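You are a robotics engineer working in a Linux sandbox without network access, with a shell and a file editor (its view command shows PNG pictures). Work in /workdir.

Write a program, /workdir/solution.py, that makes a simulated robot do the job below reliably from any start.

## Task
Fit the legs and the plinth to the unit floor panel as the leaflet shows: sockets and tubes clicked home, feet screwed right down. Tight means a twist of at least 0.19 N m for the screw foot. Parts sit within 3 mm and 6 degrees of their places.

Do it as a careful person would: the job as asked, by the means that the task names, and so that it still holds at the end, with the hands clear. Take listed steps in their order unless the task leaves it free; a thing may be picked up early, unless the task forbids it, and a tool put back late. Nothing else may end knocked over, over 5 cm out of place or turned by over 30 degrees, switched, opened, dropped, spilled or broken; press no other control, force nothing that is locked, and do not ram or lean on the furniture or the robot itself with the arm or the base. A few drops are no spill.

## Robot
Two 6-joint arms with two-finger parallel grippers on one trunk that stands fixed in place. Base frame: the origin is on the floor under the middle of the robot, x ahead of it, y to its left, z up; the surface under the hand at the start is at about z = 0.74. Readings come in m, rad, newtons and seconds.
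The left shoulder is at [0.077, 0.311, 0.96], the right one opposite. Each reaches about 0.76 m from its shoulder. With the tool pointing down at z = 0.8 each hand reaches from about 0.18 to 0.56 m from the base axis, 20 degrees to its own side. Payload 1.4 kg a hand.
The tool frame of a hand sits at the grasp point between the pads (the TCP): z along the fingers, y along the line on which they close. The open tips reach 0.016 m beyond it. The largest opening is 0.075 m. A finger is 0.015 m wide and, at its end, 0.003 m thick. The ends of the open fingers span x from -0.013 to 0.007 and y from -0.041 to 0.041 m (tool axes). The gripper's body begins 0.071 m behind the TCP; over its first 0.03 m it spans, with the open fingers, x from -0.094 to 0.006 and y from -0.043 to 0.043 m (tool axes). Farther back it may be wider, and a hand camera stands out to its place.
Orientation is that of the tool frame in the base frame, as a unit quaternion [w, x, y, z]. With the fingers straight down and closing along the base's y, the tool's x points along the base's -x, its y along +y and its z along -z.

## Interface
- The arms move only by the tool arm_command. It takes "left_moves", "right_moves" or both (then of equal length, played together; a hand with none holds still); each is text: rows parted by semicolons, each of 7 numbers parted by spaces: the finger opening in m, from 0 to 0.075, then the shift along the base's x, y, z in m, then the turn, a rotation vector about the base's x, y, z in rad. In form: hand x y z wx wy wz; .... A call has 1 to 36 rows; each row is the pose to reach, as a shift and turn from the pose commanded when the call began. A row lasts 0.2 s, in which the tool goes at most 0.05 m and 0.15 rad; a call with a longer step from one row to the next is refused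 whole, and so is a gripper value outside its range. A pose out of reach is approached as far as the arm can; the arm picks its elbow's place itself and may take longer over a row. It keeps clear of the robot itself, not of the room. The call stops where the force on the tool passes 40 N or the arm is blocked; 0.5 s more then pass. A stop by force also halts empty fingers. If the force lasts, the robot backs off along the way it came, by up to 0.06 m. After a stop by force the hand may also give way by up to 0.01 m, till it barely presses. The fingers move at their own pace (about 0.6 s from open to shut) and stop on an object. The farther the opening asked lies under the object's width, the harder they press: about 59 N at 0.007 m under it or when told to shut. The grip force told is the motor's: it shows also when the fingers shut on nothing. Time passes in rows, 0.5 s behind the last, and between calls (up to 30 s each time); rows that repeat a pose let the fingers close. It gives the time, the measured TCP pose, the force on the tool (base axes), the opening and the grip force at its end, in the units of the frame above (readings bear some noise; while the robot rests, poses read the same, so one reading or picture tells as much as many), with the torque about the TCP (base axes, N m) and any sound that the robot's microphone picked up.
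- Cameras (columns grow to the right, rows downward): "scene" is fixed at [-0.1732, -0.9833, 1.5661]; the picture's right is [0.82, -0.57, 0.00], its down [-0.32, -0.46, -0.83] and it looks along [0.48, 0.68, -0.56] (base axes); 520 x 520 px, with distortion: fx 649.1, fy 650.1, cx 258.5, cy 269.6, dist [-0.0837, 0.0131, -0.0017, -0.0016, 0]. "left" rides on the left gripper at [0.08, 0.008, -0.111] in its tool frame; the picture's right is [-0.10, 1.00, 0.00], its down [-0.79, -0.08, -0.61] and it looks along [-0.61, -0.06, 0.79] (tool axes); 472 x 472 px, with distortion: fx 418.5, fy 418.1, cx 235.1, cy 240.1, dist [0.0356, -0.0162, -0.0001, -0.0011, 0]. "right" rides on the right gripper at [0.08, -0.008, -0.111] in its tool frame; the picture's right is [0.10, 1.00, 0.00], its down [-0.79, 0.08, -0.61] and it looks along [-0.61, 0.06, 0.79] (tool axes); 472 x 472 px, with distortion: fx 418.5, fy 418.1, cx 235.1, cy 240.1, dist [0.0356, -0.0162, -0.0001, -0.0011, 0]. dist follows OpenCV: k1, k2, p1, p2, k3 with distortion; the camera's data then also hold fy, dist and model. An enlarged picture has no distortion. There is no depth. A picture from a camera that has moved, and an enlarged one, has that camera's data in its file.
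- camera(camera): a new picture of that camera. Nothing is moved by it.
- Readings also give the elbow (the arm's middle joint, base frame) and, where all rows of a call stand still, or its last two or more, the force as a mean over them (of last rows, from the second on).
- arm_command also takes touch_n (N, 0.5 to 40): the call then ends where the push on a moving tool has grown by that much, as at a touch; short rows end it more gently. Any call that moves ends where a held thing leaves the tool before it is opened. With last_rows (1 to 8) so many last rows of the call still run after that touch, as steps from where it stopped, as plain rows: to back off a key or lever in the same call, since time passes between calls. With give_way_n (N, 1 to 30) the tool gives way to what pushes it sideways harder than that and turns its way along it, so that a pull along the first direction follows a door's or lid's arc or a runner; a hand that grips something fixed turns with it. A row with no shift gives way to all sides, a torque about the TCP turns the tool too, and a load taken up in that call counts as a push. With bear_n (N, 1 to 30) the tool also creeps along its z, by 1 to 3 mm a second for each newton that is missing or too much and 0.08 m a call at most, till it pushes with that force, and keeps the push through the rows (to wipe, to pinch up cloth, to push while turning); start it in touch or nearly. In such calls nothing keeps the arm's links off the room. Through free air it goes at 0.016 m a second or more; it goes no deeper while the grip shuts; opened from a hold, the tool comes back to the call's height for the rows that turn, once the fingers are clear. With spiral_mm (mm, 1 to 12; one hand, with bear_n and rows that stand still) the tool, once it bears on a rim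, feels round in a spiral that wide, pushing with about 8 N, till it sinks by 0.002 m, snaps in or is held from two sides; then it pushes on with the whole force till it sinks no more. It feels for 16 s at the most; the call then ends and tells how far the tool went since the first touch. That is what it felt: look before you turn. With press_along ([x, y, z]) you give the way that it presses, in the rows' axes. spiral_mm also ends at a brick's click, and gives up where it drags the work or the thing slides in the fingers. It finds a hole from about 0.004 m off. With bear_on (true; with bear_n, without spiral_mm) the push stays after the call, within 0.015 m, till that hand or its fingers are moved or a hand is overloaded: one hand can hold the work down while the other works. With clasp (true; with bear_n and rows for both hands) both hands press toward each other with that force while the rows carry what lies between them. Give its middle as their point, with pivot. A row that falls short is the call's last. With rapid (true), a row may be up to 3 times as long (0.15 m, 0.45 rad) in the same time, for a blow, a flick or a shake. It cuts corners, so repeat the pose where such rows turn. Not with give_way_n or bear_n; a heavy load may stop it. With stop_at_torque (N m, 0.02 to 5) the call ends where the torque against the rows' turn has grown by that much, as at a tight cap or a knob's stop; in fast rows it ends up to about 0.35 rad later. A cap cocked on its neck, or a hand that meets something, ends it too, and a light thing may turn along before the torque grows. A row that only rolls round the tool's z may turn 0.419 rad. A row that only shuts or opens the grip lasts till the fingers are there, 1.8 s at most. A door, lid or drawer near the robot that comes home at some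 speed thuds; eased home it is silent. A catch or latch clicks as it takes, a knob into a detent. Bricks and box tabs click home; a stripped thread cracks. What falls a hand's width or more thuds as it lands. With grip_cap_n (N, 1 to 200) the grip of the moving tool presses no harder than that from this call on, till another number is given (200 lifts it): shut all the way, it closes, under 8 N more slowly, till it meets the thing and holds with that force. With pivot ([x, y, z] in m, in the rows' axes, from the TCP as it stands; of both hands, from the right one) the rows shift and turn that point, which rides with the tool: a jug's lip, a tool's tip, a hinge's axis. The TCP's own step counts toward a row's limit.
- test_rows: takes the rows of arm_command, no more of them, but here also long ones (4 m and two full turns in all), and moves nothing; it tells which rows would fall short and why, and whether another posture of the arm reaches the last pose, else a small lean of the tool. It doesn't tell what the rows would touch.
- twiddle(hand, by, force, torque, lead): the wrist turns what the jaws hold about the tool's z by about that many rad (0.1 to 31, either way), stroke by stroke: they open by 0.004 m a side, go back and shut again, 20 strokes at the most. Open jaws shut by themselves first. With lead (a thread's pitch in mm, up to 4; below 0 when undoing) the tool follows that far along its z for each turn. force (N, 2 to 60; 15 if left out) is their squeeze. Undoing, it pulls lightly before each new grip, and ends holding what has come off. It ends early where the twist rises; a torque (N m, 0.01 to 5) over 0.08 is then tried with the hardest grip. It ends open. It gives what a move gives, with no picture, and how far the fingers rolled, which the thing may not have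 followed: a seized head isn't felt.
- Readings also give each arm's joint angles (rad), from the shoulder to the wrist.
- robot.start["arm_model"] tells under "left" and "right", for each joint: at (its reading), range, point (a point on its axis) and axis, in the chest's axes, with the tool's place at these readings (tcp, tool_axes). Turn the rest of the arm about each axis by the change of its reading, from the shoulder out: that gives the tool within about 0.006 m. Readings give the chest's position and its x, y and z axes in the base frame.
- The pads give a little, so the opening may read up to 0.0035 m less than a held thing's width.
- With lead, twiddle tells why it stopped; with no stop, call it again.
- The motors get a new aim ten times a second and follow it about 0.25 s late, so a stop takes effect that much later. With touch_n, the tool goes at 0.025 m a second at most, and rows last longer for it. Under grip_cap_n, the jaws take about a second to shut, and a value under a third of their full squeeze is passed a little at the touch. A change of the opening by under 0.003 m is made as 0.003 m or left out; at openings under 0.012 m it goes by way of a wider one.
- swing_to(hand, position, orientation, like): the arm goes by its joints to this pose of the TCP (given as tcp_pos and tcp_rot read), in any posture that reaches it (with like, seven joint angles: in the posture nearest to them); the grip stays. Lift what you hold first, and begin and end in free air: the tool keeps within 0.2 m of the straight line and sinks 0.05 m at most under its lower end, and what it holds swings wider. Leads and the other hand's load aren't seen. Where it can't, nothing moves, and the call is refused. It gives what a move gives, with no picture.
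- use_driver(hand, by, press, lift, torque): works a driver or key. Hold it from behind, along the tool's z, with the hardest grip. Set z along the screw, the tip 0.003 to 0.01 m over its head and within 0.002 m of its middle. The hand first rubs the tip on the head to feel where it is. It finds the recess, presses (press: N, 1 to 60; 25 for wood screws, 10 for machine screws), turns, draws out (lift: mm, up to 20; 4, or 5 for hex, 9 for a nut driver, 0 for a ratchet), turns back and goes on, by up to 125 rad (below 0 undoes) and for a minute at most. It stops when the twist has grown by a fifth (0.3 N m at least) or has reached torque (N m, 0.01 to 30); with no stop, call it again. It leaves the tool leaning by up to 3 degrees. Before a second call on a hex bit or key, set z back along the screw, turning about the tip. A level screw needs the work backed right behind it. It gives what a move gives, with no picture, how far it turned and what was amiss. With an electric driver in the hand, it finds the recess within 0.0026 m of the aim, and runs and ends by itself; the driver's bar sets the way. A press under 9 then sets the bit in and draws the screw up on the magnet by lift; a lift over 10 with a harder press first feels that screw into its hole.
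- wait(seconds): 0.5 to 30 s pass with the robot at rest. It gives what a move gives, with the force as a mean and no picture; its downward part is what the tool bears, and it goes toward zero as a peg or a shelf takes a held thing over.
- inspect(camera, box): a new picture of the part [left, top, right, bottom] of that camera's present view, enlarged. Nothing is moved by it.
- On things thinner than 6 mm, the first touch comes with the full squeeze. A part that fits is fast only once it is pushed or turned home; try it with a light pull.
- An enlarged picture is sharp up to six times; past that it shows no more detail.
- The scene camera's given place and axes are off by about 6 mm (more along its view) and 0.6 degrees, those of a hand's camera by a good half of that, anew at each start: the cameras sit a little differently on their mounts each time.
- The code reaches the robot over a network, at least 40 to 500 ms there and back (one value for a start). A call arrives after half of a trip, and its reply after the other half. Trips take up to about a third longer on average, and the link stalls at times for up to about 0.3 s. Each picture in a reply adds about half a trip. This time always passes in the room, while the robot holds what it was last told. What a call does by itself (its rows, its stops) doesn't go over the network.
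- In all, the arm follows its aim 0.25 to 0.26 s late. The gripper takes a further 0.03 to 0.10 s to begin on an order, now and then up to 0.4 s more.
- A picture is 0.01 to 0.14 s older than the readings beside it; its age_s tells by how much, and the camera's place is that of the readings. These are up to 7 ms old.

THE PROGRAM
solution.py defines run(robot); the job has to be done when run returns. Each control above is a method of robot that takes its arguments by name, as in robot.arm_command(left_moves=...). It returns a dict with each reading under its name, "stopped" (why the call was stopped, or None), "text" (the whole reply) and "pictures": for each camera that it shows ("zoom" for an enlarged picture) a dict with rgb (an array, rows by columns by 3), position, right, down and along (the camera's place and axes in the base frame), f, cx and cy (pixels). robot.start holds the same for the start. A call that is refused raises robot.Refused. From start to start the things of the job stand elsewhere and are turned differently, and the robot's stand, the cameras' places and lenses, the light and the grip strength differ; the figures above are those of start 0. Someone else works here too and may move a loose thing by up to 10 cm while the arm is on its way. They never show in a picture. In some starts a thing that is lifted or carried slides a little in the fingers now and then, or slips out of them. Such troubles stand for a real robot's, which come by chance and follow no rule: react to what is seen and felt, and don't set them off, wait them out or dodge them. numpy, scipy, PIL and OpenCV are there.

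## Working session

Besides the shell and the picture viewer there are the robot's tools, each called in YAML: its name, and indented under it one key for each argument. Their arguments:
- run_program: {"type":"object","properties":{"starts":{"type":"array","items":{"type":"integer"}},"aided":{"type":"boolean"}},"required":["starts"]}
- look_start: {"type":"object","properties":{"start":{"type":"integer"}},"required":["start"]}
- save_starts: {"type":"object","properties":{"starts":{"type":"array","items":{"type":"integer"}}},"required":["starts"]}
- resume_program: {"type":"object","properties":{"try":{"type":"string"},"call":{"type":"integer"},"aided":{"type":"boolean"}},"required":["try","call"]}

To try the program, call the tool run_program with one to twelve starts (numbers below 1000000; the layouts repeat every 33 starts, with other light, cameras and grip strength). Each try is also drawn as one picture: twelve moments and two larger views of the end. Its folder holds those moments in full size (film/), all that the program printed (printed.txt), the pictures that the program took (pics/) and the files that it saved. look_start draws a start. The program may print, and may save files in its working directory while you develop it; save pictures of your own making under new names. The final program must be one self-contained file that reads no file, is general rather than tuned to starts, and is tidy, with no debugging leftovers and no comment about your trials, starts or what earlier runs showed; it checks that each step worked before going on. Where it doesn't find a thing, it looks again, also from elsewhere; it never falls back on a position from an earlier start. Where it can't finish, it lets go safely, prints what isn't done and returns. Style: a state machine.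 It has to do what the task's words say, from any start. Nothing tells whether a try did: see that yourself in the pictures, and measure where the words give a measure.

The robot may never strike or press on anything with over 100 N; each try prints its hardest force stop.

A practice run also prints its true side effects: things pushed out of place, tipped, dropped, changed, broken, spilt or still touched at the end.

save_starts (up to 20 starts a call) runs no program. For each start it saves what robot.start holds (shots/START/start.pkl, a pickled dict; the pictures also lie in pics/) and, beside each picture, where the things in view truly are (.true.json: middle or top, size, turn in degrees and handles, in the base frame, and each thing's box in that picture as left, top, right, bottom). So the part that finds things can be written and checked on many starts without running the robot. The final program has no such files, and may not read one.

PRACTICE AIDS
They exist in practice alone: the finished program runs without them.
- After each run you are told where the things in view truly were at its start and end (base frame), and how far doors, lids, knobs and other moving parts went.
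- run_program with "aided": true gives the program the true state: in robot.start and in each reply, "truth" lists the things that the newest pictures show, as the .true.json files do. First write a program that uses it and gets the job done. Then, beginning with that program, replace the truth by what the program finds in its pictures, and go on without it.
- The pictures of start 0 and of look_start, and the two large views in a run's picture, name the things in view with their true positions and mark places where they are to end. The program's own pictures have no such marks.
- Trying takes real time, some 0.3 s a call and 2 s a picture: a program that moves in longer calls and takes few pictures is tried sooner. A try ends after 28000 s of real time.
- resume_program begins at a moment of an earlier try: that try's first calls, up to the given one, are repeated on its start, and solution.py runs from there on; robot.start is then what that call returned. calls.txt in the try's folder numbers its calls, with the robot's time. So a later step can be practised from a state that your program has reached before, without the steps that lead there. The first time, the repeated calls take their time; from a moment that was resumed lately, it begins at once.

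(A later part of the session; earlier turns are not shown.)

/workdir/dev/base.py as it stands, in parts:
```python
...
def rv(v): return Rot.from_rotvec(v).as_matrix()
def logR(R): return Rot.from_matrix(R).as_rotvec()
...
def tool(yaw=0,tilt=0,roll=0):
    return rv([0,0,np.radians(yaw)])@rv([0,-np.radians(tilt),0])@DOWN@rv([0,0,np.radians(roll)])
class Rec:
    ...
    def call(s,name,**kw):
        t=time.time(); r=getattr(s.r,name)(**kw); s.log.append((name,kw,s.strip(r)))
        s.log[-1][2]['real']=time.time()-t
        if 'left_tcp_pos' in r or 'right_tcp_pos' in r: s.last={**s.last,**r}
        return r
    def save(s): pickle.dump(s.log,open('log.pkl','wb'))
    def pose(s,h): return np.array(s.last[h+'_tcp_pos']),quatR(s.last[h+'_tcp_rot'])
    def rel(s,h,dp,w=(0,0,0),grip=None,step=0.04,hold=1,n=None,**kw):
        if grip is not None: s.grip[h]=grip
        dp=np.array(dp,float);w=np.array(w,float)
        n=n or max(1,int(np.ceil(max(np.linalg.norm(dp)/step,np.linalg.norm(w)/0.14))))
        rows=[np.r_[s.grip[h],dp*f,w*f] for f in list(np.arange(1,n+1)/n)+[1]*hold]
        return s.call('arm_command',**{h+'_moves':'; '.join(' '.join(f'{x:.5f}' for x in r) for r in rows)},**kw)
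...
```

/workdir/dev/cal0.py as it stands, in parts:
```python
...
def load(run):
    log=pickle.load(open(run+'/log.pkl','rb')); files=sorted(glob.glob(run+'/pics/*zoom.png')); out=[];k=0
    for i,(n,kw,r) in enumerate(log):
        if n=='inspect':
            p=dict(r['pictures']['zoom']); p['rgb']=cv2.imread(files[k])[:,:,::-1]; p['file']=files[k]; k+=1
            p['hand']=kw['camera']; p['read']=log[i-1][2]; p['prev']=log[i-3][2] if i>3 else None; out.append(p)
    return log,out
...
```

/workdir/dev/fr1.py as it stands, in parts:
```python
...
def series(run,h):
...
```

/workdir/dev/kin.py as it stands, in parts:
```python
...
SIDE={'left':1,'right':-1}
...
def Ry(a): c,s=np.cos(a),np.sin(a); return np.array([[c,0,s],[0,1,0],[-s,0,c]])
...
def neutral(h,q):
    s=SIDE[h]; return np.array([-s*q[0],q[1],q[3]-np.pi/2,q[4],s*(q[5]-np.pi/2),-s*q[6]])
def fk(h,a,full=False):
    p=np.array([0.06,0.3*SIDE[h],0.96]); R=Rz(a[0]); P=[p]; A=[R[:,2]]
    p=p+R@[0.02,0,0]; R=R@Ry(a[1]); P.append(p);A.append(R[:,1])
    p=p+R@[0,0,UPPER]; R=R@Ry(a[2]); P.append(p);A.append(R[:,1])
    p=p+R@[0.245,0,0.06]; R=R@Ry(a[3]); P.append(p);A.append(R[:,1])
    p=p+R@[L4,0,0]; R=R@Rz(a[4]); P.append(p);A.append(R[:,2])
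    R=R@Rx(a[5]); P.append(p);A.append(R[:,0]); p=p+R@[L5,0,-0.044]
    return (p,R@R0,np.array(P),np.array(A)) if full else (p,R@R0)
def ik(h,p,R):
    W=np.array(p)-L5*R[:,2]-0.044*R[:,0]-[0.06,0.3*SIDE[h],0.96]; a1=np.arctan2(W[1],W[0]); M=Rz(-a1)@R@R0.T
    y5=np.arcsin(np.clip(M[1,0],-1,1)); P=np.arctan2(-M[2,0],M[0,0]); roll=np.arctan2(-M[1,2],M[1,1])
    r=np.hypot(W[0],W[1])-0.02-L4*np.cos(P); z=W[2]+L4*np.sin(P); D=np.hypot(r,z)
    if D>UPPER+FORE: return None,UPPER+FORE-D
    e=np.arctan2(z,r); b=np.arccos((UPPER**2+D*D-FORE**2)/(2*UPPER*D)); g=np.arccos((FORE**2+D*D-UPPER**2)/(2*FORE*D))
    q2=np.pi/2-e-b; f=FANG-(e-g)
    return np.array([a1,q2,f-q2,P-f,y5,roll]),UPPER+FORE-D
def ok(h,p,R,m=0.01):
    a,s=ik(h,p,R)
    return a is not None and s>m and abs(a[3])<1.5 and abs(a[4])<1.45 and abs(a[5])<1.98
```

```bash
cd /workdir/dev; python3 - <<'EOF'
import pickle,collections
c=collections.Counter()
for st in (0,6,17):
  for n,kw,r in pickle.load(open(f'../runs/006_start{st}/log.pkl','rb')):
    for l in r['text'].split('\n'):
        if not l.startswith(('left_','right_','chest','clock','left j','right j')): c[l[:200]]+=1
for k,v in c.most_common(8): print(v,k)
EOF
cat > e4.py <<'EOF'
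def run(robot):
    b=Rec(robot); h='right'; rng=np.random.default_rng(1)
    pc,Rc=b.pose(h); st={'p':pc,'R':Rc}
    def rows(L,tag='',**kw):
        s='; '.join(' '.join(f'{x:.6f}' for x in np.r_[0.075,p-st['p'],logR(R@st['R'].T)]) for p,R in L)
        r=b.call('arm_command',right_moves=s,**kw); st['p'],st['R']=L[-1]; rep(tag); return r
    def rep(tag):
        p,R=b.pose(h); a=ik(h,p,R)[0]; ac=ik(h,st['p'],st['R'])[0]
        print(tag,'t',b.last['clock'],'p',(p*1e3).round(1),'err',((p-st['p'])*1e3).round(1),'joint lag',np.degrees(ac-a).round(2),'F',b.last['right_force'],b.last['right_ft_torque'])
    def line(p,R,step=.04):
        w=logR(R@st['R'].T); n=int(np.ceil(max(np.linalg.norm(p-st['p'])/step,np.linalg.norm(w)/.14,1)))
        return [(st['p']+(p-st['p'])*f,rv(w*f)@st['R']) for f in np.arange(1,n+1)/n]
    try:
        P=np.array([.42,-.15,.88]); R=tool(20,15)
        rows(line(P,R),'go')
        for i in range(2): b.call('wait',seconds=1); rep('wait')
        for d in ([0,0,-1],[1,0,0],[0,1,0]):
            for sg in (1,-1):
                for i in range(7): rows([(st['p']+np.array(d)*sg*.002,R)],f'step {np.array(d)*sg}')
        for k in range(8):
            rows(line(P+rng.uniform(-.05,.05,3),R@rv(rng.uniform(-.2,.2,3))),'away')
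            a=ik(h,P,R)[0]; amp=np.radians([.6,2,2,1.8,1.5,1.8])
            if k<4: seq=[1,1,-.75,-.75,.55,.55,-.4,-.4,.25,.25,0]
            else: seq=[1.5,-1.2,1,-.8,.6,-.4,.2,0]
            L=line(P,R)+[fk(h,a+amp*np.array([1,1,-1,1,1,1])*s) for s in seq]
            rows(L,'dither')
    finally: b.save()
EOF
cat base.py kin.py e4.py > ../solution.py
```

```text
216 1.01 times; it has an f, cx and cy of its own
1 right hand out of reach, approached as far as the arm can: row 6 (row 6: joint 4 at its end (1 is at the shoulder); short by 0.019 m and 0.087 rad)
1 right hand out of reach, approached as far as the arm can: row 2 (row 2: joint 4 at its end (1 is at the shoulder); short by 0.018 m and 0.035 rad)
1 right hand out of reach, approached as far as the arm can: row 4 (row 4: joint 4 at its end (1 is at the shoulder); short by 0.007 m and 0.035 rad)
1 left hand out of reach, approached as far as the arm can: row 4 (row 4: joint 4 at its end (1 is at the shoulder); short by 0.004 m and 0.035 rad)
1 left hand out of reach, approached as far as the arm can: row 3 (row 3: joint 4 at its end (1 is at the shoulder); short by 0.028 m and 0.052 rad)
1 left hand out of reach, approached as far as the arm can: row 2 (row 2: joint 4 at its end (1 is at the shoulder); short by 0.012 m and 0.052 rad)
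1 right hand out of reach, approached as far as the arm can: row 2 (row 2: joint 4 at its end (1 is at the shoulder); short by 0.003 m and 0.017 rad)
```

run_program:
  starts: [17]

```text
start 17: the program ran to its end; ended at 87 s after 61 calls; force stops 0; side effects: none; picture: runs/007_start17/film.png
truly, at the start (base frame, m): unit floor panel middle [0.454, -0.067, 0.749], turned -88.0 degrees; plinth clip middle [0.401, -0.504, 0.748], turned 57.0 degrees; short navy plinth middle [0.619, -0.135, 0.805], turned -90.0 degrees; leg socket middle [0.438, 0.371, 0.758], turned -68.0 degrees; leg tube middle [0.325, 0.161, 0.756], turned -7.0 degrees; screw foot middle [0.617, 0.145, 0.76], turned 122.0 degrees; leg socket middle [0.398, -0.296, 0.768], turned -93.0 degrees; leg tube middle [0.292, -0.154, 0.756], turned -63.0 degrees; screw foot middle [0.573, -0.371, 0.76], turned -76.0 degrees; leg socket middle [0.431, 0.171, 0.768], turned -90.0 degrees; leg tube middle [0.279, 0.23, 0.756], turned 164.0 degrees; screw foot middle [0.558, 0.382, 0.76], turned -67.0 degrees; leg socket middle [0.393, -0.383, 0.768], turned -93.0 degrees; leg tube middle [0.306, -0.326, 0.756], turned -103.0 degrees; screw foot middle [0.54, -0.492, 0.76], turned -32.0 degrees; leg parts holder middle [0.44, -0.342, 0.751], turned -93.0 degrees
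truly, at the end (base frame, m): unit floor panel middle [0.454, -0.067, 0.749], turned -88.0 degrees; plinth clip middle [0.401, -0.504, 0.748], turned 57.0 degrees; short navy plinth middle [0.619, -0.135, 0.805], turned -90.0 degrees; leg socket middle [0.438, 0.371, 0.758], turned -68.0 degrees; leg tube middle [0.325, 0.161, 0.756], turned -7.0 degrees; screw foot middle [0.617, 0.145, 0.76], turned 122.0 degrees; leg socket middle [0.398, -0.296, 0.768], turned -93.0 degrees; leg tube middle [0.292, -0.154, 0.756], turned -63.0 degrees; screw foot middle [0.573, -0.371, 0.76], turned -76.0 degrees; leg socket middle [0.431, 0.171, 0.768], turned -90.0 degrees; leg tube middle [0.279, 0.23, 0.756], turned 164.0 degrees; screw foot middle [0.558, 0.382, 0.76], turned -67.0 degrees; leg socket middle [0.393, -0.383, 0.768], turned -93.0 degrees; leg tube middle [0.306, -0.326, 0.756], turned -103.0 degrees; screw foot middle [0.54, -0.492, 0.76], turned -32.0 degrees; leg parts holder middle [0.44, -0.342, 0.751], turned -93.0 degrees
p [ 0 -1  0] t 51.1 p [ 418.7 -144.9  873.6] err [-1.3  5.1 -6.4] joint lag [-0.57 -1.5   0.75 -0.3  -0.21 -0.88] F [5.6, 4.5, -0.9] [0.05, 0.01, -0.09]
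away t 52.4 p [ 418.7 -100.4  854.5] err [-2.5  4.6 10.1] joint lag [ 0.14  1.    1.19 -2.06 -2.58  1.62] F [0.4, 0.9, 1.9] [-0.09, 0.08, 0.09]
dither t 55.8 p [ 417.7 -149.8  878.2] err [-2.3  0.2 -1.8] joint lag [-0.14 -0.15 -0.17 -0.21 -0.   -0.17] F [-0.6, 0.2, -1.3] [0.02, -0.02, -0.03]
away t 57.1 p [ 459.4 -161.8  886.8] err [ 6.6 -2.7  1.8] joint lag [-0.15  1.6  -1.93  3.15  2.38 -1.72] F [-5.9, -2.1, -0.9] [0.01, -0.06, -0.1]
dither t 60.6 p [ 418.7 -149.6  875.8] err [-1.3  0.4 -4.2] joint lag [-0.12 -0.53 -0.19  0.18 -0.03  0.07] F [-0.6, 0.9, -1.6] [0.03, -0.01, 0.0]
away t 62.0 p [ 394.5 -126.2  850.9] err [-8.5 -5.  -9.4] joint lag [ 0.37 -1.94  1.13 -3.16 -1.    1.28] F [4.7, 2.9, -1.1] [0.0, 0.09, 0.07]
dither t 65.4 p [ 418.4 -149.9  873.8] err [-1.6  0.1 -6.2] joint lag [-0.04 -0.97  0.02 -0.03 -0.12 -0.11] F [2.3, 1.5, -1.4] [0.01, 0.02, -0.01]
away t 66.7 p [ 399.9 -175.3  904.4] err [ 9.6 -1.5 -0.6] joint lag [-0.18 -0.97  1.15  0.81  1.48  1.5 ] F [3.8, 2.0, 0.9] [-0.01, -0.12, 0.05]
dither t 70.2 p [ 417.1 -151.6  874.7] err [-2.9 -1.6 -5.3] joint lag [ 0.16 -0.41 -0.6   0.16 -0.26  0.07] F [-2.3, -0.6, -1.2] [0.05, 0.0, 0.0]
away t 71.6 p [ 458.3 -131.5  885.4] err [-7.9 -4.   1.3] joint lag [-0.37  1.15 -1.11 -0.99  0.96  1.42] F [-6.3, -1.8, -1.0] [-0.09, 0.05, 0.02]
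dither t 74.4 p [ 416.7 -149.5  873.1] err [-3.3  0.5 -6.9] joint lag [-0.05 -0.78 -0.43  0.16 -0.3  -0.73] F [1.0, 0.6, -1.8] [0.05, 0.0, -0.05]
away t 75.6 p [ 417.5 -185.7  878.2] err [ -4.1   2.7 -14.1] joint lag [-0.2  -1.49 -1.12  1.21 -1.24  1.3 ] F [-0.3, 0.3, -3.9] [0.09, -0.04, 0.07]
dither t 78.6 p [ 416.3 -150.6  875.4] err [-3.7 -0.6 -4.6] joint lag [-0.04 -0.71  0.04 -0.68 -0.02 -0.69] F [2.4, 0.3, -0.6] [-0.04, 0.07, -0.06]
away t 79.9 p [ 372.2 -151.6  871.5] err [-1.8 -4.5 -4.4] joint lag [-0.47 -1.37  1.13 -1.82  1.95  1.12] F [4.8, 2.9, 0.0] [-0.07, 0.03, 0.03]
dither t 82.8 p [ 419.4 -148.8  877.8] err [-0.6  1.2 -2.2] joint lag [ 0.06 -0.49  0.23 -0.17 -0.4  -0.73] F [1.2, 1.0, -1.1] [0.06, 0.01, -0.06]
away t 84.2 p [ 426.2 -175.6  901.3] err [ -3.1  -1.6 -12.7] joint lag [-0.17 -0.91 -1.55  1.27  0.39  0.76] F [-0.7, -0.4, -3.1] [-0.01, -0.12, 0.05]
dither t 87.1 p [ 416.8 -149.3  876.4] err [-3.2  0.7 -3.6] joint lag [-0.14 -0.51 -0.05 -0.4  -0.17 -0.56] F [1.1, 0.7, -0.1] [0.04, 0.07, -0.08]
```

```bash
cd /workdir; d=$(ls -d runs/* | tail -1); head -46 $d/printed.txt | cut -c1-150
```

```text
go t 1.8 p [ 414.1 -151.1  886.8] err [-5.9 -1.1  6.8] joint lag [ 0.35  0.78  0.55 -2.35 -0.83 -1.55] F [-0.4, -0.4, 0.6] [0.04, 0.15, -0.03]
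wait t 3.6 p [ 419.9 -149.8  886.9] err [-0.1  0.2  6.9] joint lag [ 0.31  0.82  0.41 -0.8  -0.58 -0.84] F [-0.1, 0.2, 1.0] [0.04, 0.11, -0.04]
wait t 5.5 p [ 419.9 -149.8  886.9] err [-0.1  0.2  6.9] joint lag [ 0.31  0.82  0.41 -0.8  -0.58 -0.84] F [0.2, -1.1, 1.0] [0.01, 0.11, -0.06]
step [ 0  0 -1] t 6.6 p [ 420.8 -149.5  887.1] err [0.8 0.5 9.1] joint lag [ 0.34  1.    0.65 -0.96 -0.65 -0.8 ] F [0.7, -1.2, 1.3] [0.07, 0.07, -0.04
step [ 0  0 -1] t 7.8 p [ 421.7 -148.9  886. ] err [ 1.7  1.1 10. ] joint lag [ 0.35  0.96  0.91 -1.04 -0.74 -0.8 ] F [1.0, 0.3, 2.2] [0.05, 0.09, -0.
step [ 0  0 -1] t 8.8 p [ 422.  -148.9  885.3] err [ 2.   1.1 11.3] joint lag [ 0.35  1.19  0.87 -1.01 -0.69 -0.8 ] F [1.2, -0.3, 3.5] [0.0, 0.08, -0.
step [ 0  0 -1] t 9.9 p [ 421.3 -149.4  882.9] err [ 1.3  0.6 10.9] joint lag [ 0.34  1.24  0.72 -1.04 -0.6  -0.8 ] F [0.1, -0.6, 2.5] [0.02, 0.12, -0
step [ 0  0 -1] t 11.0 p [ 422.  -149.   881.5] err [ 2.   1.  11.5] joint lag [ 0.35  1.33  0.7  -0.87 -0.66 -0.8 ] F [-0.2, 1.2, 2.5] [0.03, 0.07, -
step [ 0  0 -1] t 12.0 p [ 422.2 -148.9  879.6] err [ 2.2  1.1 11.6] joint lag [ 0.35  1.31  0.76 -0.91 -0.66 -0.8 ] F [-0.1, -1.4, 2.8] [0.01, 0.14, 
step [ 0  0 -1] t 13.2 p [ 421.8 -148.9  877.5] err [ 1.8  1.1 11.5] joint lag [ 0.29  1.28  0.8  -1.05 -0.56 -0.84] F [-0.7, -0.4, 2.4] [0.03, 0.12, 
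step [0 0 1] t 14.3 p [ 422.2 -148.7  877. ] err [2.2 1.3 9. ] joint lag [ 0.32  1.12  0.42 -0.38 -0.66 -0.82] F [0.4, -0.4, 1.2] [0.03, 0.07, -0.06]
step [0 0 1] t 15.3 p [ 422.2 -148.7  877. ] err [2.2 1.3 7. ] joint lag [ 0.32  0.97  0.15  0.04 -0.66 -0.82] F [-0.9, -1.2, 1.5] [0.1, 0.03, -0.08]
step [0 0 1] t 16.4 p [ 422.2 -148.7  877.1] err [2.2 1.3 5.1] joint lag [ 0.32  0.83 -0.1   0.43 -0.66 -0.82] F [-0.8, -0.2, 1.7] [0.1, -0.01, -0.05]
step [0 0 1] t 17.4 p [ 422.2 -148.8  877.1] err [2.2 1.2 3.1] joint lag [ 0.33  0.69 -0.38  0.85 -0.66 -0.81] F [-0.7, -0.5, -0.4] [0.08, -0.06, -0.0
step [0 0 1] t 18.5 p [ 421.3 -149.2  877.1] err [1.3 0.8 1.1] joint lag [ 0.32  0.45 -0.47  0.82 -0.62 -0.82] F [-1.8, -1.0, -1.0] [0.13, -0.06, -0.0
step [0 0 1] t 19.6 p [ 419.8 -150.   876.8] err [-0.2  0.  -1.2] joint lag [ 0.37  0.36 -0.86  0.96 -0.73 -0.66] F [-2.7, -2.2, -0.7] [0.08, -0.01, -
step [0 0 1] t 20.7 p [ 417.9 -150.7  877. ] err [-2.1 -0.7 -3. ] joint lag [ 0.29  0.32 -1.19  0.94 -0.57 -0.63] F [-3.4, -1.5, -1.3] [0.08, -0.05, -
step [1 0 0] t 21.9 p [ 418.8 -150.7  878.2] err [-3.2 -0.7 -1.8] joint lag [ 0.23  0.61 -1.33  0.78 -0.55 -0.69] F [-4.5, -2.0, -1.5] [0.06, -0.01, -
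step [1 0 0] t 22.9 p [ 421.9 -149.4  881.3] err [-2.1  0.6  1.3] joint lag [ 0.16  1.04 -1.27  0.91 -0.64 -0.76] F [-5.5, -2.3, -0.2] [0.09, -0.05, -
step [1 0 0] t 24.0 p [ 423.9 -149.5  882.5] err [-2.1  0.5  2.5] joint lag [ 0.15  1.33 -1.44  1.03 -0.59 -0.74] F [-5.5, -2.6, -1.4] [0.07, -0.04, -
step [1 0 0] t 25.1 p [ 426.3 -149.   882.2] err [-1.7  1.   2.2] joint lag [ 0.11  1.09 -1.16  0.87 -0.62 -0.67] F [-6.1, -2.3, -0.8] [0.06, -0.04, -
step [1 0 0] t 26.1 p [ 428.  -148.7  882.2] err [-2.   1.3  2.2] joint lag [ 0.04  1.13 -1.22  0.89 -0.62 -0.62] F [-5.9, -2.3, -1.4] [0.08, -0.06, -
step [1 0 0] t 27.3 p [ 430.4 -147.9  883.7] err [-1.6  2.1  3.7] joint lag [-0.06  1.27 -1.11  0.86 -0.54 -0.71] F [-6.4, -2.1, -0.7] [0.08, -0.03, -
step [1 0 0] t 28.3 p [ 432.7 -147.2  882.6] err [-1.3  2.8  2.6] joint lag [-0.18  0.97 -0.91  0.83 -0.44 -0.7 ] F [-6.6, -2.2, -1.6] [0.08, -0.01, -
step [-1  0  0] t 29.4 p [ 432.3 -146.9  882.6] err [0.3 3.1 2.6] joint lag [-0.13  0.63 -0.41  0.66 -0.45 -0.66] F [-3.5, -2.1, 0.2] [0.07, 0.0, -0.0
step [-1  0  0] t 30.5 p [ 431.8 -146.4  882.5] err [1.8 3.6 2.5] joint lag [-0.13  0.29  0.08  0.51 -0.47 -0.54] F [-0.5, 0.2, 1.0] [0.04, 0.0, -0.01
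step [-1  0  0] t 31.6 p [ 431.7 -146.3  882.6] err [3.7 3.7 2.6] joint lag [-0.04 -0.08  0.66  0.31 -0.49 -0.45] F [2.9, 0.1, 1.0] [0.05, -0.01, -0.0
step [-1  0  0] t 32.6 p [ 430.  -146.8  881. ] err [4.  3.2 1. ] joint lag [ 0.06 -0.4   0.76  0.29 -0.58 -0.25] F [3.7, 0.7, 0.8] [0.05, 0.02, 0.01]
step [-1  0  0] t 33.8 p [ 425.7 -148.3  877.5] err [ 1.7  1.7 -2.5] joint lag [ 0.16 -0.77  0.55  0.06 -0.68 -0.07] F [4.8, 0.6, 0.3] [0.07, 0.04, 0.
step [-1  0  0] t 34.9 p [ 424.4 -148.5  876.2] err [ 2.4  1.5 -3.8] joint lag [ 0.22 -1.28  1.02 -0.25 -0.64 -0.13] F [4.8, 1.7, 0.3] [-0.02, 0.07, 0
step [-1  0  0] t 35.9 p [ 421.  -149.9  873.8] err [ 1.   0.1 -6.2] joint lag [ 0.34 -1.57  0.91 -0.44 -0.68 -0.03] F [5.4, 0.9, 1.0] [0.01, 0.05, 0.
step [0 1 0] t 37.0 p [ 420.6 -149.3  873.6] err [ 0.6 -1.3 -6.4] joint lag [ 0.5  -1.4   0.61 -0.32 -0.74  0.24] F [6.8, 1.3, -0.4] [0.03, 0.02, 0.04
step [0 1 0] t 38.1 p [ 420.2 -148.2  873.6] err [ 0.2 -2.2 -6.4] joint lag [ 0.53 -1.17  0.28 -0.12 -0.63  0.4 ] F [6.0, 1.0, -0.5] [0.02, 0.01, 0.03
step [0 1 0] t 39.2 p [ 419.2 -145.7  873.7] err [-0.8 -1.7 -6.3] joint lag [ 0.39 -1.11  0.21 -0.22 -0.68  0.72] F [2.6, 0.0, -1.2] [0.04, 0.0, 0.06]
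step [0 1 0] t 40.2 p [ 418.9 -144.5  873.6] err [-1.1 -2.5 -6.4] joint lag [ 0.46 -0.89 -0.14  0.02 -0.69  0.91] F [2.2, -0.6, -1.4] [0.02, 0.03, 0.0
step [0 1 0] t 41.3 p [ 418.1 -142.8  873.5] err [-1.9 -2.8 -6.5] joint lag [ 0.46 -0.72 -0.42  0.13 -0.69  0.9 ] F [0.7, -0.3, -1.3] [0.03, 0.01, 0.0
step [0 1 0] t 42.4 p [ 417.8 -141.8  873.6] err [-2.2 -3.8 -6.4] joint lag [ 0.58 -0.56 -0.62  0.19 -0.71  0.9 ] F [0.1, -0.1, -1.9] [0.07, 0.03, 0.0
step [0 1 0] t 43.5 p [ 416.9 -140.2  873.6] err [-3.1 -4.2 -6.4] joint lag [ 0.58 -0.35 -0.93  0.29 -0.72  0.9 ] F [-1.3, -3.1, -0.2] [0.04, -0.01, 0
step [ 0 -1  0] t 44.6 p [ 416.9 -140.2  873.6] err [-3.1 -2.2 -6.4] joint lag [ 0.32 -0.52 -0.68  0.21 -0.64  0.54] F [0.0, -0.9, -1.7] [0.05, 0.03, 
step [ 0 -1  0] t 45.6 p [ 416.9 -140.3  873.6] err [-3.1 -0.3 -6.4] joint lag [ 0.07 -0.69 -0.44  0.12 -0.57  0.3 ] F [0.2, -0.5, -1.6] [0.03, 0.01, 
step [ 0 -1  0] t 46.7 p [ 417.6 -141.4  873.7] err [-2.4  0.6 -6.3] joint lag [-0.   -0.99  0.03 -0.16 -0.58  0.23] F [0.8, 0.9, -0.9] [0.04, 0.01, 0
step [ 0 -1  0] t 47.8 p [ 417.9 -142.1  873.5] err [-2.1  1.9 -6.5] joint lag [-0.21 -1.09  0.13 -0.08 -0.37 -0.07] F [2.6, 1.3, 0.2] [0.02, -0.03, 0
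step [ 0 -1  0] t 48.9 p [ 418.  -142.5  873.5] err [-2.   3.5 -6.5] joint lag [-0.42 -1.24  0.36 -0.15 -0.32 -0.27] F [4.4, 2.6, 0.3] [0.01, 0.05, -0
step [ 0 -1  0] t 50.0 p [ 418.3 -143.3  873.6] err [-1.7  4.7 -6.4] joint lag [-0.56 -1.39  0.59 -0.24 -0.26 -0.52] F [3.6, 1.9, 0.2] [0.04, 0.07, -0
step [ 0 -1  0] t 51.1 p [ 418.7 -144.9  873.6] err [-1.3  5.1 -6.4] joint lag [-0.57 -1.5   0.75 -0.3  -0.21 -0.88] F [5.6, 4.5, -0.9] [0.05, 0.01, -
away t 52.4 p [ 418.7 -100.4  854.5] err [-2.5  4.6 10.1] joint lag [ 0.14  1.    1.19 -2.06 -2.58  1.62] F [0.4, 0.9, 1.9] [-0.09, 0.08, 0.09]
```

```bash
cd /workdir/dev; python3 - <<'EOF'
from fr1 import *
S=series('../runs/007_start17','right')[1:43]
for j in range(6):
    e,tau=np.degrees(S[:,6+j]),S[:,12+j]; B=np.c_[e,np.ones(len(e))]; c=np.linalg.lstsq(B,tau,rcond=None)[0]
    print(j,'Nm/deg %.3f (Nm/rad %.1f) b %.2f res %.3f'%(c[0],c[0]*57.3,c[1],(tau-B@c).std()))
EOF
```

```text
0 Nm/deg -0.665 (Nm/rad -38.1) b -0.04 res 0.227
1 Nm/deg 0.029 (Nm/rad 1.7) b -0.04 res 0.632
2 Nm/deg -1.598 (Nm/rad -91.6) b -0.14 res 0.568
3 Nm/deg 0.794 (Nm/rad 45.5) b -0.07 res 0.759
4 Nm/deg 0.696 (Nm/rad 39.9) b 0.40 res 0.105
5 Nm/deg -0.105 (Nm/rad -6.0) b -0.02 res 0.034
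```

```bash
cd /workdir/dev; cat > e5.py <<'EOF'
def run(robot):
    b=Rec(robot); h='right'; off=np.radians([-0.96,-0.19,-0.97,2.17,2.55,-1.61])
    def go(p,R,**kw):
        p2,R2=fk(h,ik(h,np.array(p),R)[0]-off); return b.go(h,p2,R2,hold=3,**kw)
    def show(r): print([l for l in r['text'].split('\n') if not l.startswith(('left_','right_','chest','clock','left j','right j'))])
    try:
        b.go('left',[0.28,0.45,1.0],tool(0,10))
        go([.45,-.1,.9],tool(20,30),grip=0.0)
        go([.595,-.04,.82],tool(20,40)); go([.595,-.04,.82],tool(20,40))
        go([.60,-.04,.768],tool(20,40)); go([.60,-.04,.768],tool(20,40)); b.call('camera',camera='scene')
        show(b.rel(h,[.05,0,0],step=.004,touch_n=25)); print(b.last['right_force'],b.pose(h)[0]); b.call('camera',camera='scene')
        go([.595,-.04,.77],tool(20,40)); go([.595,-.04,.758],tool(20,40)); go([.595,-.04,.758],tool(20,40))
        for i in range(4):
            show(b.rel(h,[-.025,0,0],step=.004,touch_n=25)); print(b.last['right_force'],b.pose(h)[0])
        b.rel(h,[0.01,0,.1])
        r=b.call('camera',camera='scene')
    finally: b.save()
EOF
cat base.py kin.py e5.py > ../solution.py
python3 - <<'EOF'
import pickle,cv2,numpy as np
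ims=[]
for s in range(20):
    p=pickle.load(open(f'../shots/{s}/start.pkl','rb'))['pictures']['scene']
    x,y=np.meshgrid(np.arange(0.1,1.1,.004),np.arange(.85,-.85,-.004),indexing='ij'); X=np.stack([x,y,np.full_like(x,.74)],-1)[::-1]
    R=np.c_[p['right'],p['down'],p['along']]; c=(X-p['position'])@R; u=c[...,0]/c[...,2]; v=c[...,1]/c[...,2]; r2=u*u+v*v; k=p['dist']; d=1+k[0]*r2+k[1]*r2*r2
    im=cv2.remap(p['rgb'][:,:,::-1].copy(),(p['cx']+p['f']*u*d).astype('f4'),(p['cy']+p['fy']*v*d).astype('f4'),cv2.INTER_LINEAR)
    for xx in(.2,.3,.4): im[int((1.1-xx)/.004),::4]=(0,255,0)
    cv2.putText(im,str(s),(3,20),0,.7,(0,255,255),2); ims.append(im)
cv2.imwrite('/tmp/a.png',np.vstack([np.hstack(ims[i:i+4]) for i in range(0,20,4)]))
EOF
```

```text
(no output)
```

run_program:
  starts: [6]

```text
start 6: the program ran to its end; ended at 29 s after 18 calls; force stops 0; side effects: none; picture: runs/008_start6/film.png
truly, at the start (base frame, m): unit floor panel middle [0.456, 0.017, 0.749], turned -90.0 degrees; plinth clip middle [0.281, 0.194, 0.748], turned 163.0 degrees; plinth clip middle [0.33, -0.443, 0.748], turned 165.0 degrees; short navy plinth middle [0.663, 0.012, 0.805], turned -97.0 degrees; leg socket middle [0.424, 0.307, 0.768], turned -89.0 degrees; leg tube middle [0.331, 0.233, 0.756], turned 89.0 degrees; screw foot middle [0.295, 0.408, 0.76], turned 85.0 degrees; leg socket middle [0.422, -0.199, 0.768], turned -88.0 degrees; leg tube middle [0.306, -0.144, 0.79], turned -96.0 degrees; screw foot middle [0.651, -0.219, 0.76], turned -12.0 degrees; leg socket middle [0.425, 0.219, 0.768], turned -89.0 degrees; leg tube middle [0.404, 0.424, 0.756], turned 153.0 degrees; screw foot middle [0.663, 0.298, 0.76], turned -39.0 degrees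; leg socket middle [0.425, -0.287, 0.768], turned -88.0 degrees; leg tube middle [0.318, -0.274, 0.756], turned 115.0 degrees; screw foot middle [0.468, -0.372, 0.76], turned 5.0 degrees
truly, at the end (base frame, m): unit floor panel middle [0.4, 0.031, 0.749], turned -98.0 degrees; plinth clip middle [0.281, 0.194, 0.748], turned 163.0 degrees; plinth clip middle [0.33, -0.443, 0.748], turned 165.0 degrees; short navy plinth middle [0.681, 0.009, 0.805], turned -82.0 degrees; leg socket middle [0.424, 0.308, 0.768], turned -90.0 degrees; leg tube middle [0.328, 0.243, 0.756], turned 173.0 degrees; leg socket middle [0.422, -0.199, 0.768], turned -88.0 degrees; leg tube middle [0.306, -0.144, 0.79], turned -96.0 degrees; screw foot middle [0.651, -0.219, 0.76], turned -12.0 degrees; leg socket middle [0.424, 0.221, 0.768], turned -90.0 degrees; screw foot middle [0.663, 0.298, 0.76], turned -39.0 degrees; leg socket middle [0.425, -0.287, 0.768], turned -88.0 degrees; leg tube middle [0.318, -0.274, 0.756], turned 115.0 degrees; screw foot middle [0.468, -0.372, 0.76], turned 5.0 degrees; leg parts holder middle [0.468, -0.241, 0.751], turned -88.0 degrees; plinth holder middle [0.695, 0.011, 0.754], turned -82.0 degrees
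1 go left [0.28 0.45 1.  ] err [-3.2  0.5 -6.4] [0.4609 1.1674 1.3056] F [-2.2, -0.4, -3.1] None [] 1.42
2 go right [ 0.4524 -0.0973  0.8966] err [0.1581 2.3164 9.562 ] [ 0.7124 -0.6805 -0.0168] F [0.7, 0.4, 2.6] None [] 1.48
3 go right [ 0.5956 -0.0354  0.817 ] err [-6.2586  0.9123 -5.694 ] [-0.2856  1.1829  0.4191] F [-8.7, -3.9, 0.2] None [] 1.39
4 go right [ 0.5956 -0.0354  0.817 ] err [-0.5586  0.5123  0.406 ] [-0.0118  0.2332  0.1075] F [-5.3, -2.0, 0.3] None [] 1.13
5 go right [ 0.6    -0.0356  0.7652] err [ 0.6205 -0.3592  2.4387] [-0.0362  0.0043 -0.0491] F [-4.7, -1.2, 1.7] None [] 1.05
6 go right [ 0.6    -0.0356  0.7652] err [1.5205 0.3408 3.0387] [ 0.0437 -0.2418 -0.1492] F [-5.1, -1.5, 1.5] None [] 0.87
[]
[-13.2, -4.9, 1.7] [ 0.6568 -0.0323  0.7722]
10 go right [ 0.595  -0.0357  0.7672] err [17.5443 -6.9711 -2.2121] [ 0.3124 -2.3921 -0.295 ] F [9.0, 2.6, 2.4] None [] 1.47
11 go right [ 0.5948 -0.0358  0.7553] err [15.6741 -4.5029  9.3323] [ 0.4861 -3.2154 -1.3738] F [11.2, 2.5, 0.7] None [] 1.05
12 go right [ 0.5948 -0.0358  0.7553] err [13.2741 -2.7029  9.0323] [ 0.2833 -2.8807 -1.3081] F [9.8, 0.4, 1.0] None [] 0.92
[]
[10.5, 1.4, 1.4] [ 0.5818 -0.0325  0.7642]
[]
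[9.8, 1.2, 1.4] [ 0.5577 -0.0316  0.7659]
[]
[9.9, 0.7, 2.9] [ 0.5362 -0.0299  0.7684]
[]
[9.3, 0.8, 3.3] [ 0.5143 -0.0275  0.7712]
```

View /tmp/a.png

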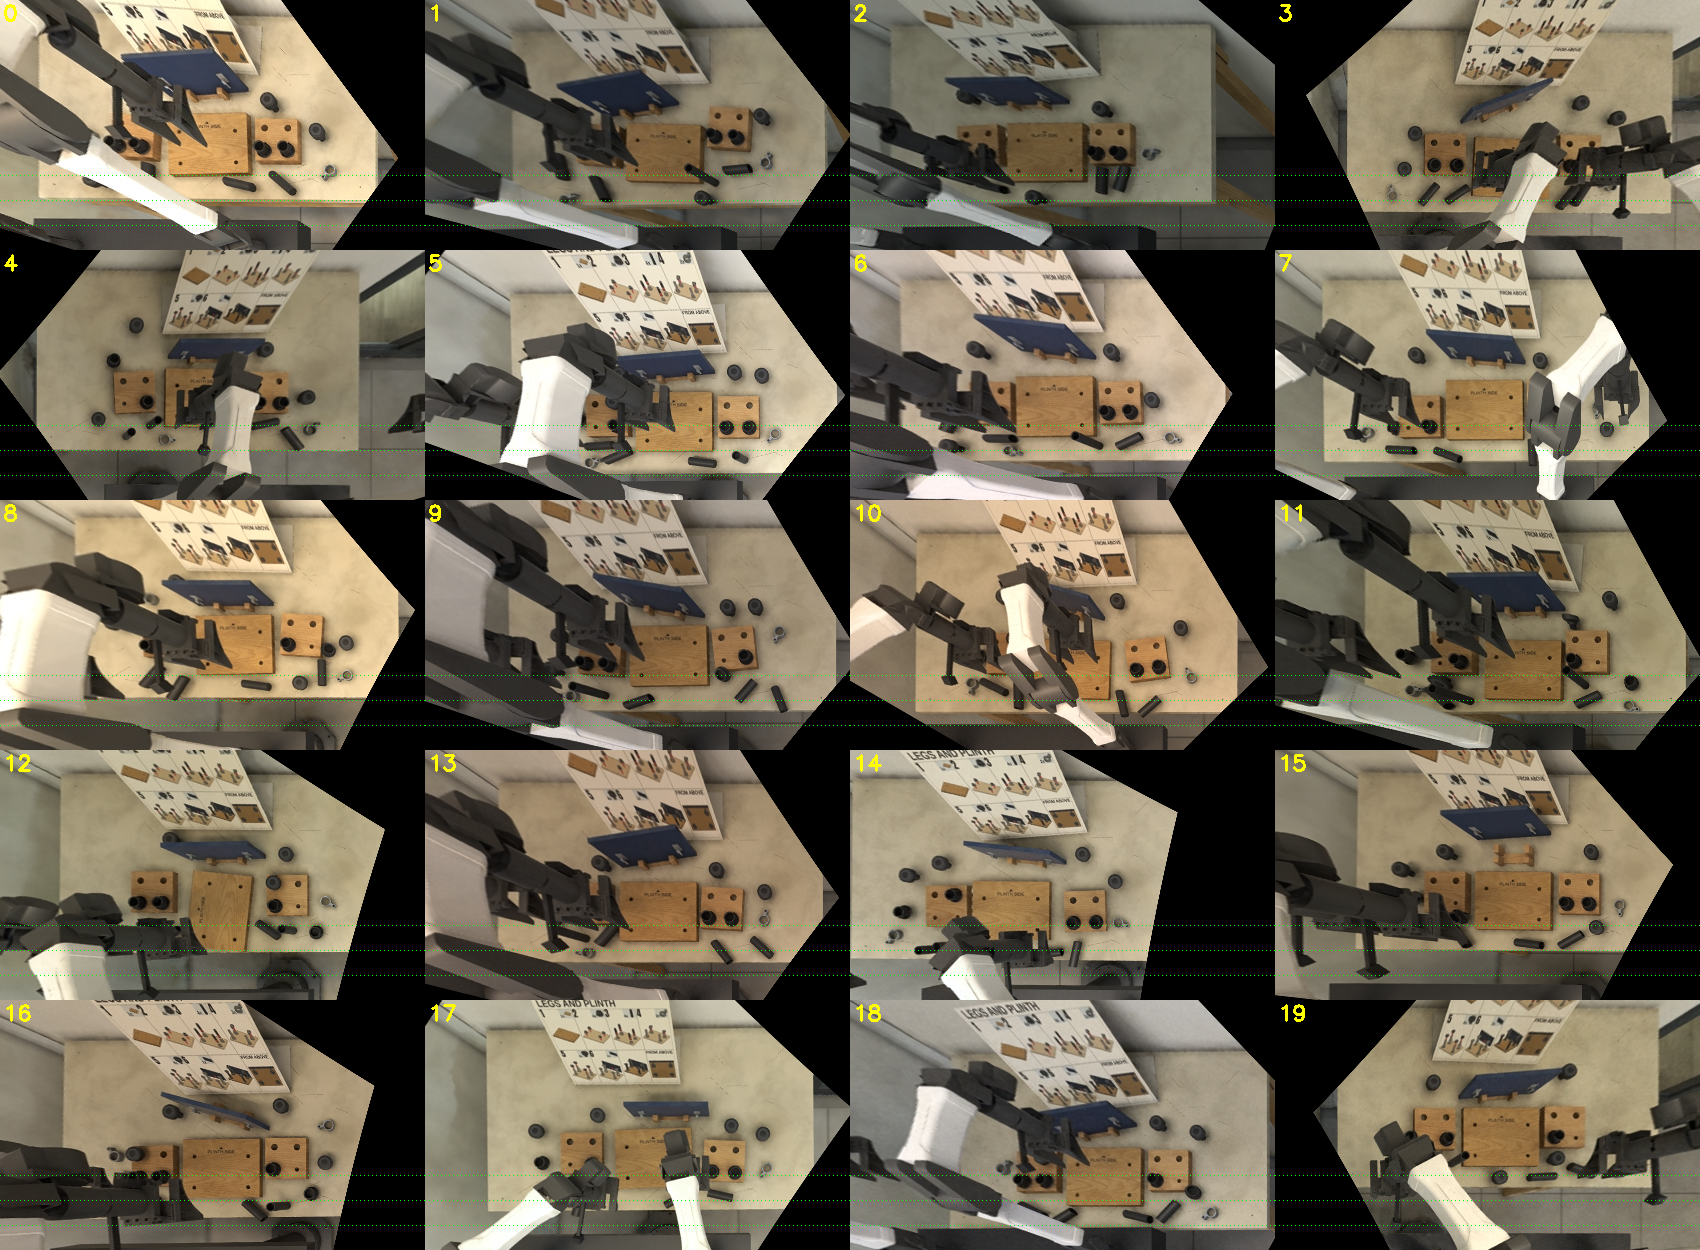

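```bash
cd /workdir/dev; cat > reach.py <<'EOF'
from base import *; from kin import *
def maxx(h,f):
    best=None
    for x in np.arange(.3,.85,.005):
        p,R=f(x)
        if ok(h,p,R,.008): best=x
    return best
print('plinth top grip, right arm; rows: y ; cols beta 0,15,30,45,60,75')
for pitch in (0,10,20):
  for cam in (1,-1):
    for y in (-.2,-.1,0,.1):
        row=[]
        for b in (0,15,30,45,60,75):
            z=np.array([0,np.sin(np.radians(b)),-np.cos(np.radians(b))]); yy=np.array([cam*1.,0,0]); R=Ry(-np.radians(pitch))@np.c_[np.cross(yy,z),yy,z]
            row.append(maxx('right',lambda x:(np.array([x,y,.865]),R)))
        print('pitch',pitch,'camera','up' if np.cross(yy,z)[2]>0 else 'down',y,[None if r is None else round(float(r),3) for r in row])
print('radial reach by tilt (roll 0 / roll 90)')
for z in (.76,.82,.89,.95):
    print(z,[(t,round(maxx('right',lambda x:(np.array([x,-.3,z]),tool(0,t)))-.06,3),round(maxx('right',lambda x:(np.array([x,-.3,z]),tool(0,t,90)))-.06,3)) for t in(0,10,20,30,45,60)])
EOF
python3 reach.py | sed 's/np.float64//g'
```

```text
plinth top grip, right arm; rows: y ; cols beta 0,15,30,45,60,75
pitch 0 camera up -0.2 [0.56, 0.57, 0.575, 0.57, 0.565, 0.53]
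pitch 0 camera up -0.1 [0.54, 0.56, 0.575, 0.585, 0.59, 0.6]
pitch 0 camera up 0 [None, None, 0.56, 0.58, None, None]
pitch 0 camera up 0.1 [None, None, None, None, None, None]
pitch 0 camera down -0.2 [0.545, 0.555, 0.565, 0.57, 0.57, 0.535]
pitch 0 camera down -0.1 [0.5, 0.53, 0.555, 0.575, 0.59, 0.605]
pitch 0 camera down 0 [0.43, 0.48, 0.52, 0.555, 0.585, 0.615]
pitch 0 camera down 0.1 [0.3, 0.39, 0.46, 0.51, 0.555, 0.59]
pitch 10 camera up -0.2 [0.605, 0.61, 0.61, 0.6, 0.585, 0.555]
pitch 10 camera up -0.1 [0.585, 0.6, 0.61, 0.615, 0.61, 0.61]
pitch 10 camera up 0 [None, None, 0.595, 0.605, None, None]
pitch 10 camera up 0.1 [None, None, None, None, None, None]
pitch 10 camera down -0.2 [0.585, 0.6, 0.61, 0.61, 0.605, 0.58]
pitch 10 camera down -0.1 [0.545, 0.575, 0.595, 0.61, 0.62, 0.63]
pitch 10 camera down 0 [0.475, 0.525, 0.56, 0.59, 0.615, 0.635]
pitch 10 camera down 0.1 [0.345, 0.435, 0.5, 0.545, 0.58, 0.61]
pitch 20 camera up -0.2 [0.65, 0.65, 0.645, 0.63, 0.605, 0.565]
pitch 20 camera up -0.1 [0.625, 0.64, 0.645, 0.64, 0.63, 0.62]
pitch 20 camera up 0 [None, 0.61, 0.625, 0.63, 0.63, None]
pitch 20 camera up 0.1 [None, None, None, None, None, None]
pitch 20 camera down -0.2 [0.63, 0.645, 0.65, 0.65, 0.64, 0.61]
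pitch 20 camera down -0.1 [0.59, 0.62, 0.64, 0.65, 0.655, 0.655]
pitch 20 camera down 0 [0.52, 0.565, 0.605, 0.63, 0.645, 0.655]
pitch 20 camera down 0.1 [0.395, 0.48, 0.54, 0.58, 0.61, 0.625]
radial reach by tilt (roll 0 / roll 90)
0.76 [(0, (0.48), (0.52)), (10, (0.52), (0.565)), (20, (0.565), (0.605)), (30, (0.605), (0.645)), (45, (0.665), (0.695)), (60, (0.71), (0.725))]
0.82 [(0, (0.47), (0.515)), (10, (0.515), (0.555)), (20, (0.555), (0.6)), (30, (0.6), (0.64)), (45, (0.66), (0.695)), (60, (0.71), (0.73))]
0.89 [(0, (0.45), (0.495)), (10, (0.495), (0.535)), (20, (0.535), (0.58)), (30, (0.58), (0.625)), (45, (0.645), (0.685)), (60, (0.705), (0.73))]
0.95 [(0, (0.41), (0.45)), (10, (0.465), (0.51)), (20, (0.51), (0.56)), (30, (0.56), (0.605)), (45, (0.625), (0.67)), (60, (0.69), (0.72))]
```

```bash
cd /workdir/dev
cat > e6.py <<'EOF'
def run(robot):
    b=Rec(robot); h='right'; off=np.radians([-0.96,-0.19,-0.97,2.17,2.55,-1.61])
    def go(p,R,**kw):
        p2,R2=fk(h,ik(h,np.array(p),R)[0]-off); return b.go(h,p2,R2,hold=3,**kw)
    def true():
        return fk(h,neutral(h,b.last['right_joint angles'])+off)
    def show(r): print([l for l in r['text'].split('\n') if not l.startswith(('left_','right_','chest','clock','left j','right j'))])
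    def zoom(X,size,cam='scene'):
        p=robot.start['pictures']['scene']; d=np.array(X)-p['position']; z=d@p['along']; u,v=p['cx']+p['f']*(d@p['right'])/z,p['cy']+p['f']*(d@p['down'])/z; s=size*p['f']/z/2
        b.call('inspect',camera=cam,box=[int(u-s),int(v-s),int(u+s),int(v+s)])
    try:
        b.go('left',[0.28,0.45,1.0],tool(0,10))
        go([.45,-.3,.95],tool(0,20))
        for y,t in ((-30,20),(60,20)):
            go([.52,-.42,.85],tool(y,t)); zoom([.47,-.42,.93],.33)
        go([.55,-.3,.95],tool(20,60))
        for t in (95,85,75,65,55):
            R=tool(30,t); cam=np.array([.47,-.02,.80]); p=cam-R@[.11,0,-.14]
            go(p+[0,0,.03],R); 
            r=b.rel(h,[0,0,-.09],step=.004,touch_n=8); show(r); p,R=true(); print('tilt',t,'tcp height',p[2]-.758,'down in tool',-R[2],r['right_force'],r['right_ft_torque'])
            if t==75: zoom([.5,-.02,.80],.33)
            b.rel(h,[0,0,.05])
        go([.45,-.05,.9],tool(20,10))
        for y,t,ro in ((20,10,0),(20,35,0),(60,35,110),(60,50,110),(20,40,90)):
            R=tool(y,t,ro)
            if ro==110: R=tool(y+30,t,0)@rv([0,0,np.pi])
            if not ok(h,[.44,0,.8],R): print('no',y,t,ro); continue
            go([.44,0,.86],R); go([.44,0,.82],R)
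            r=b.rel(h,[0,0,-.09],step=.004,touch_n=8); show(r); p,R=true(); print('tilt',t,ro,'tcp height',p[2]-.758,'down in tool',-R[2],r['right_force'],r['right_ft_torque'])
            b.rel(h,[0,0,.07])
    finally: b.save()
EOF
cat base.py kin.py e6.py > ../solution.py
```

```text
(no output)
```

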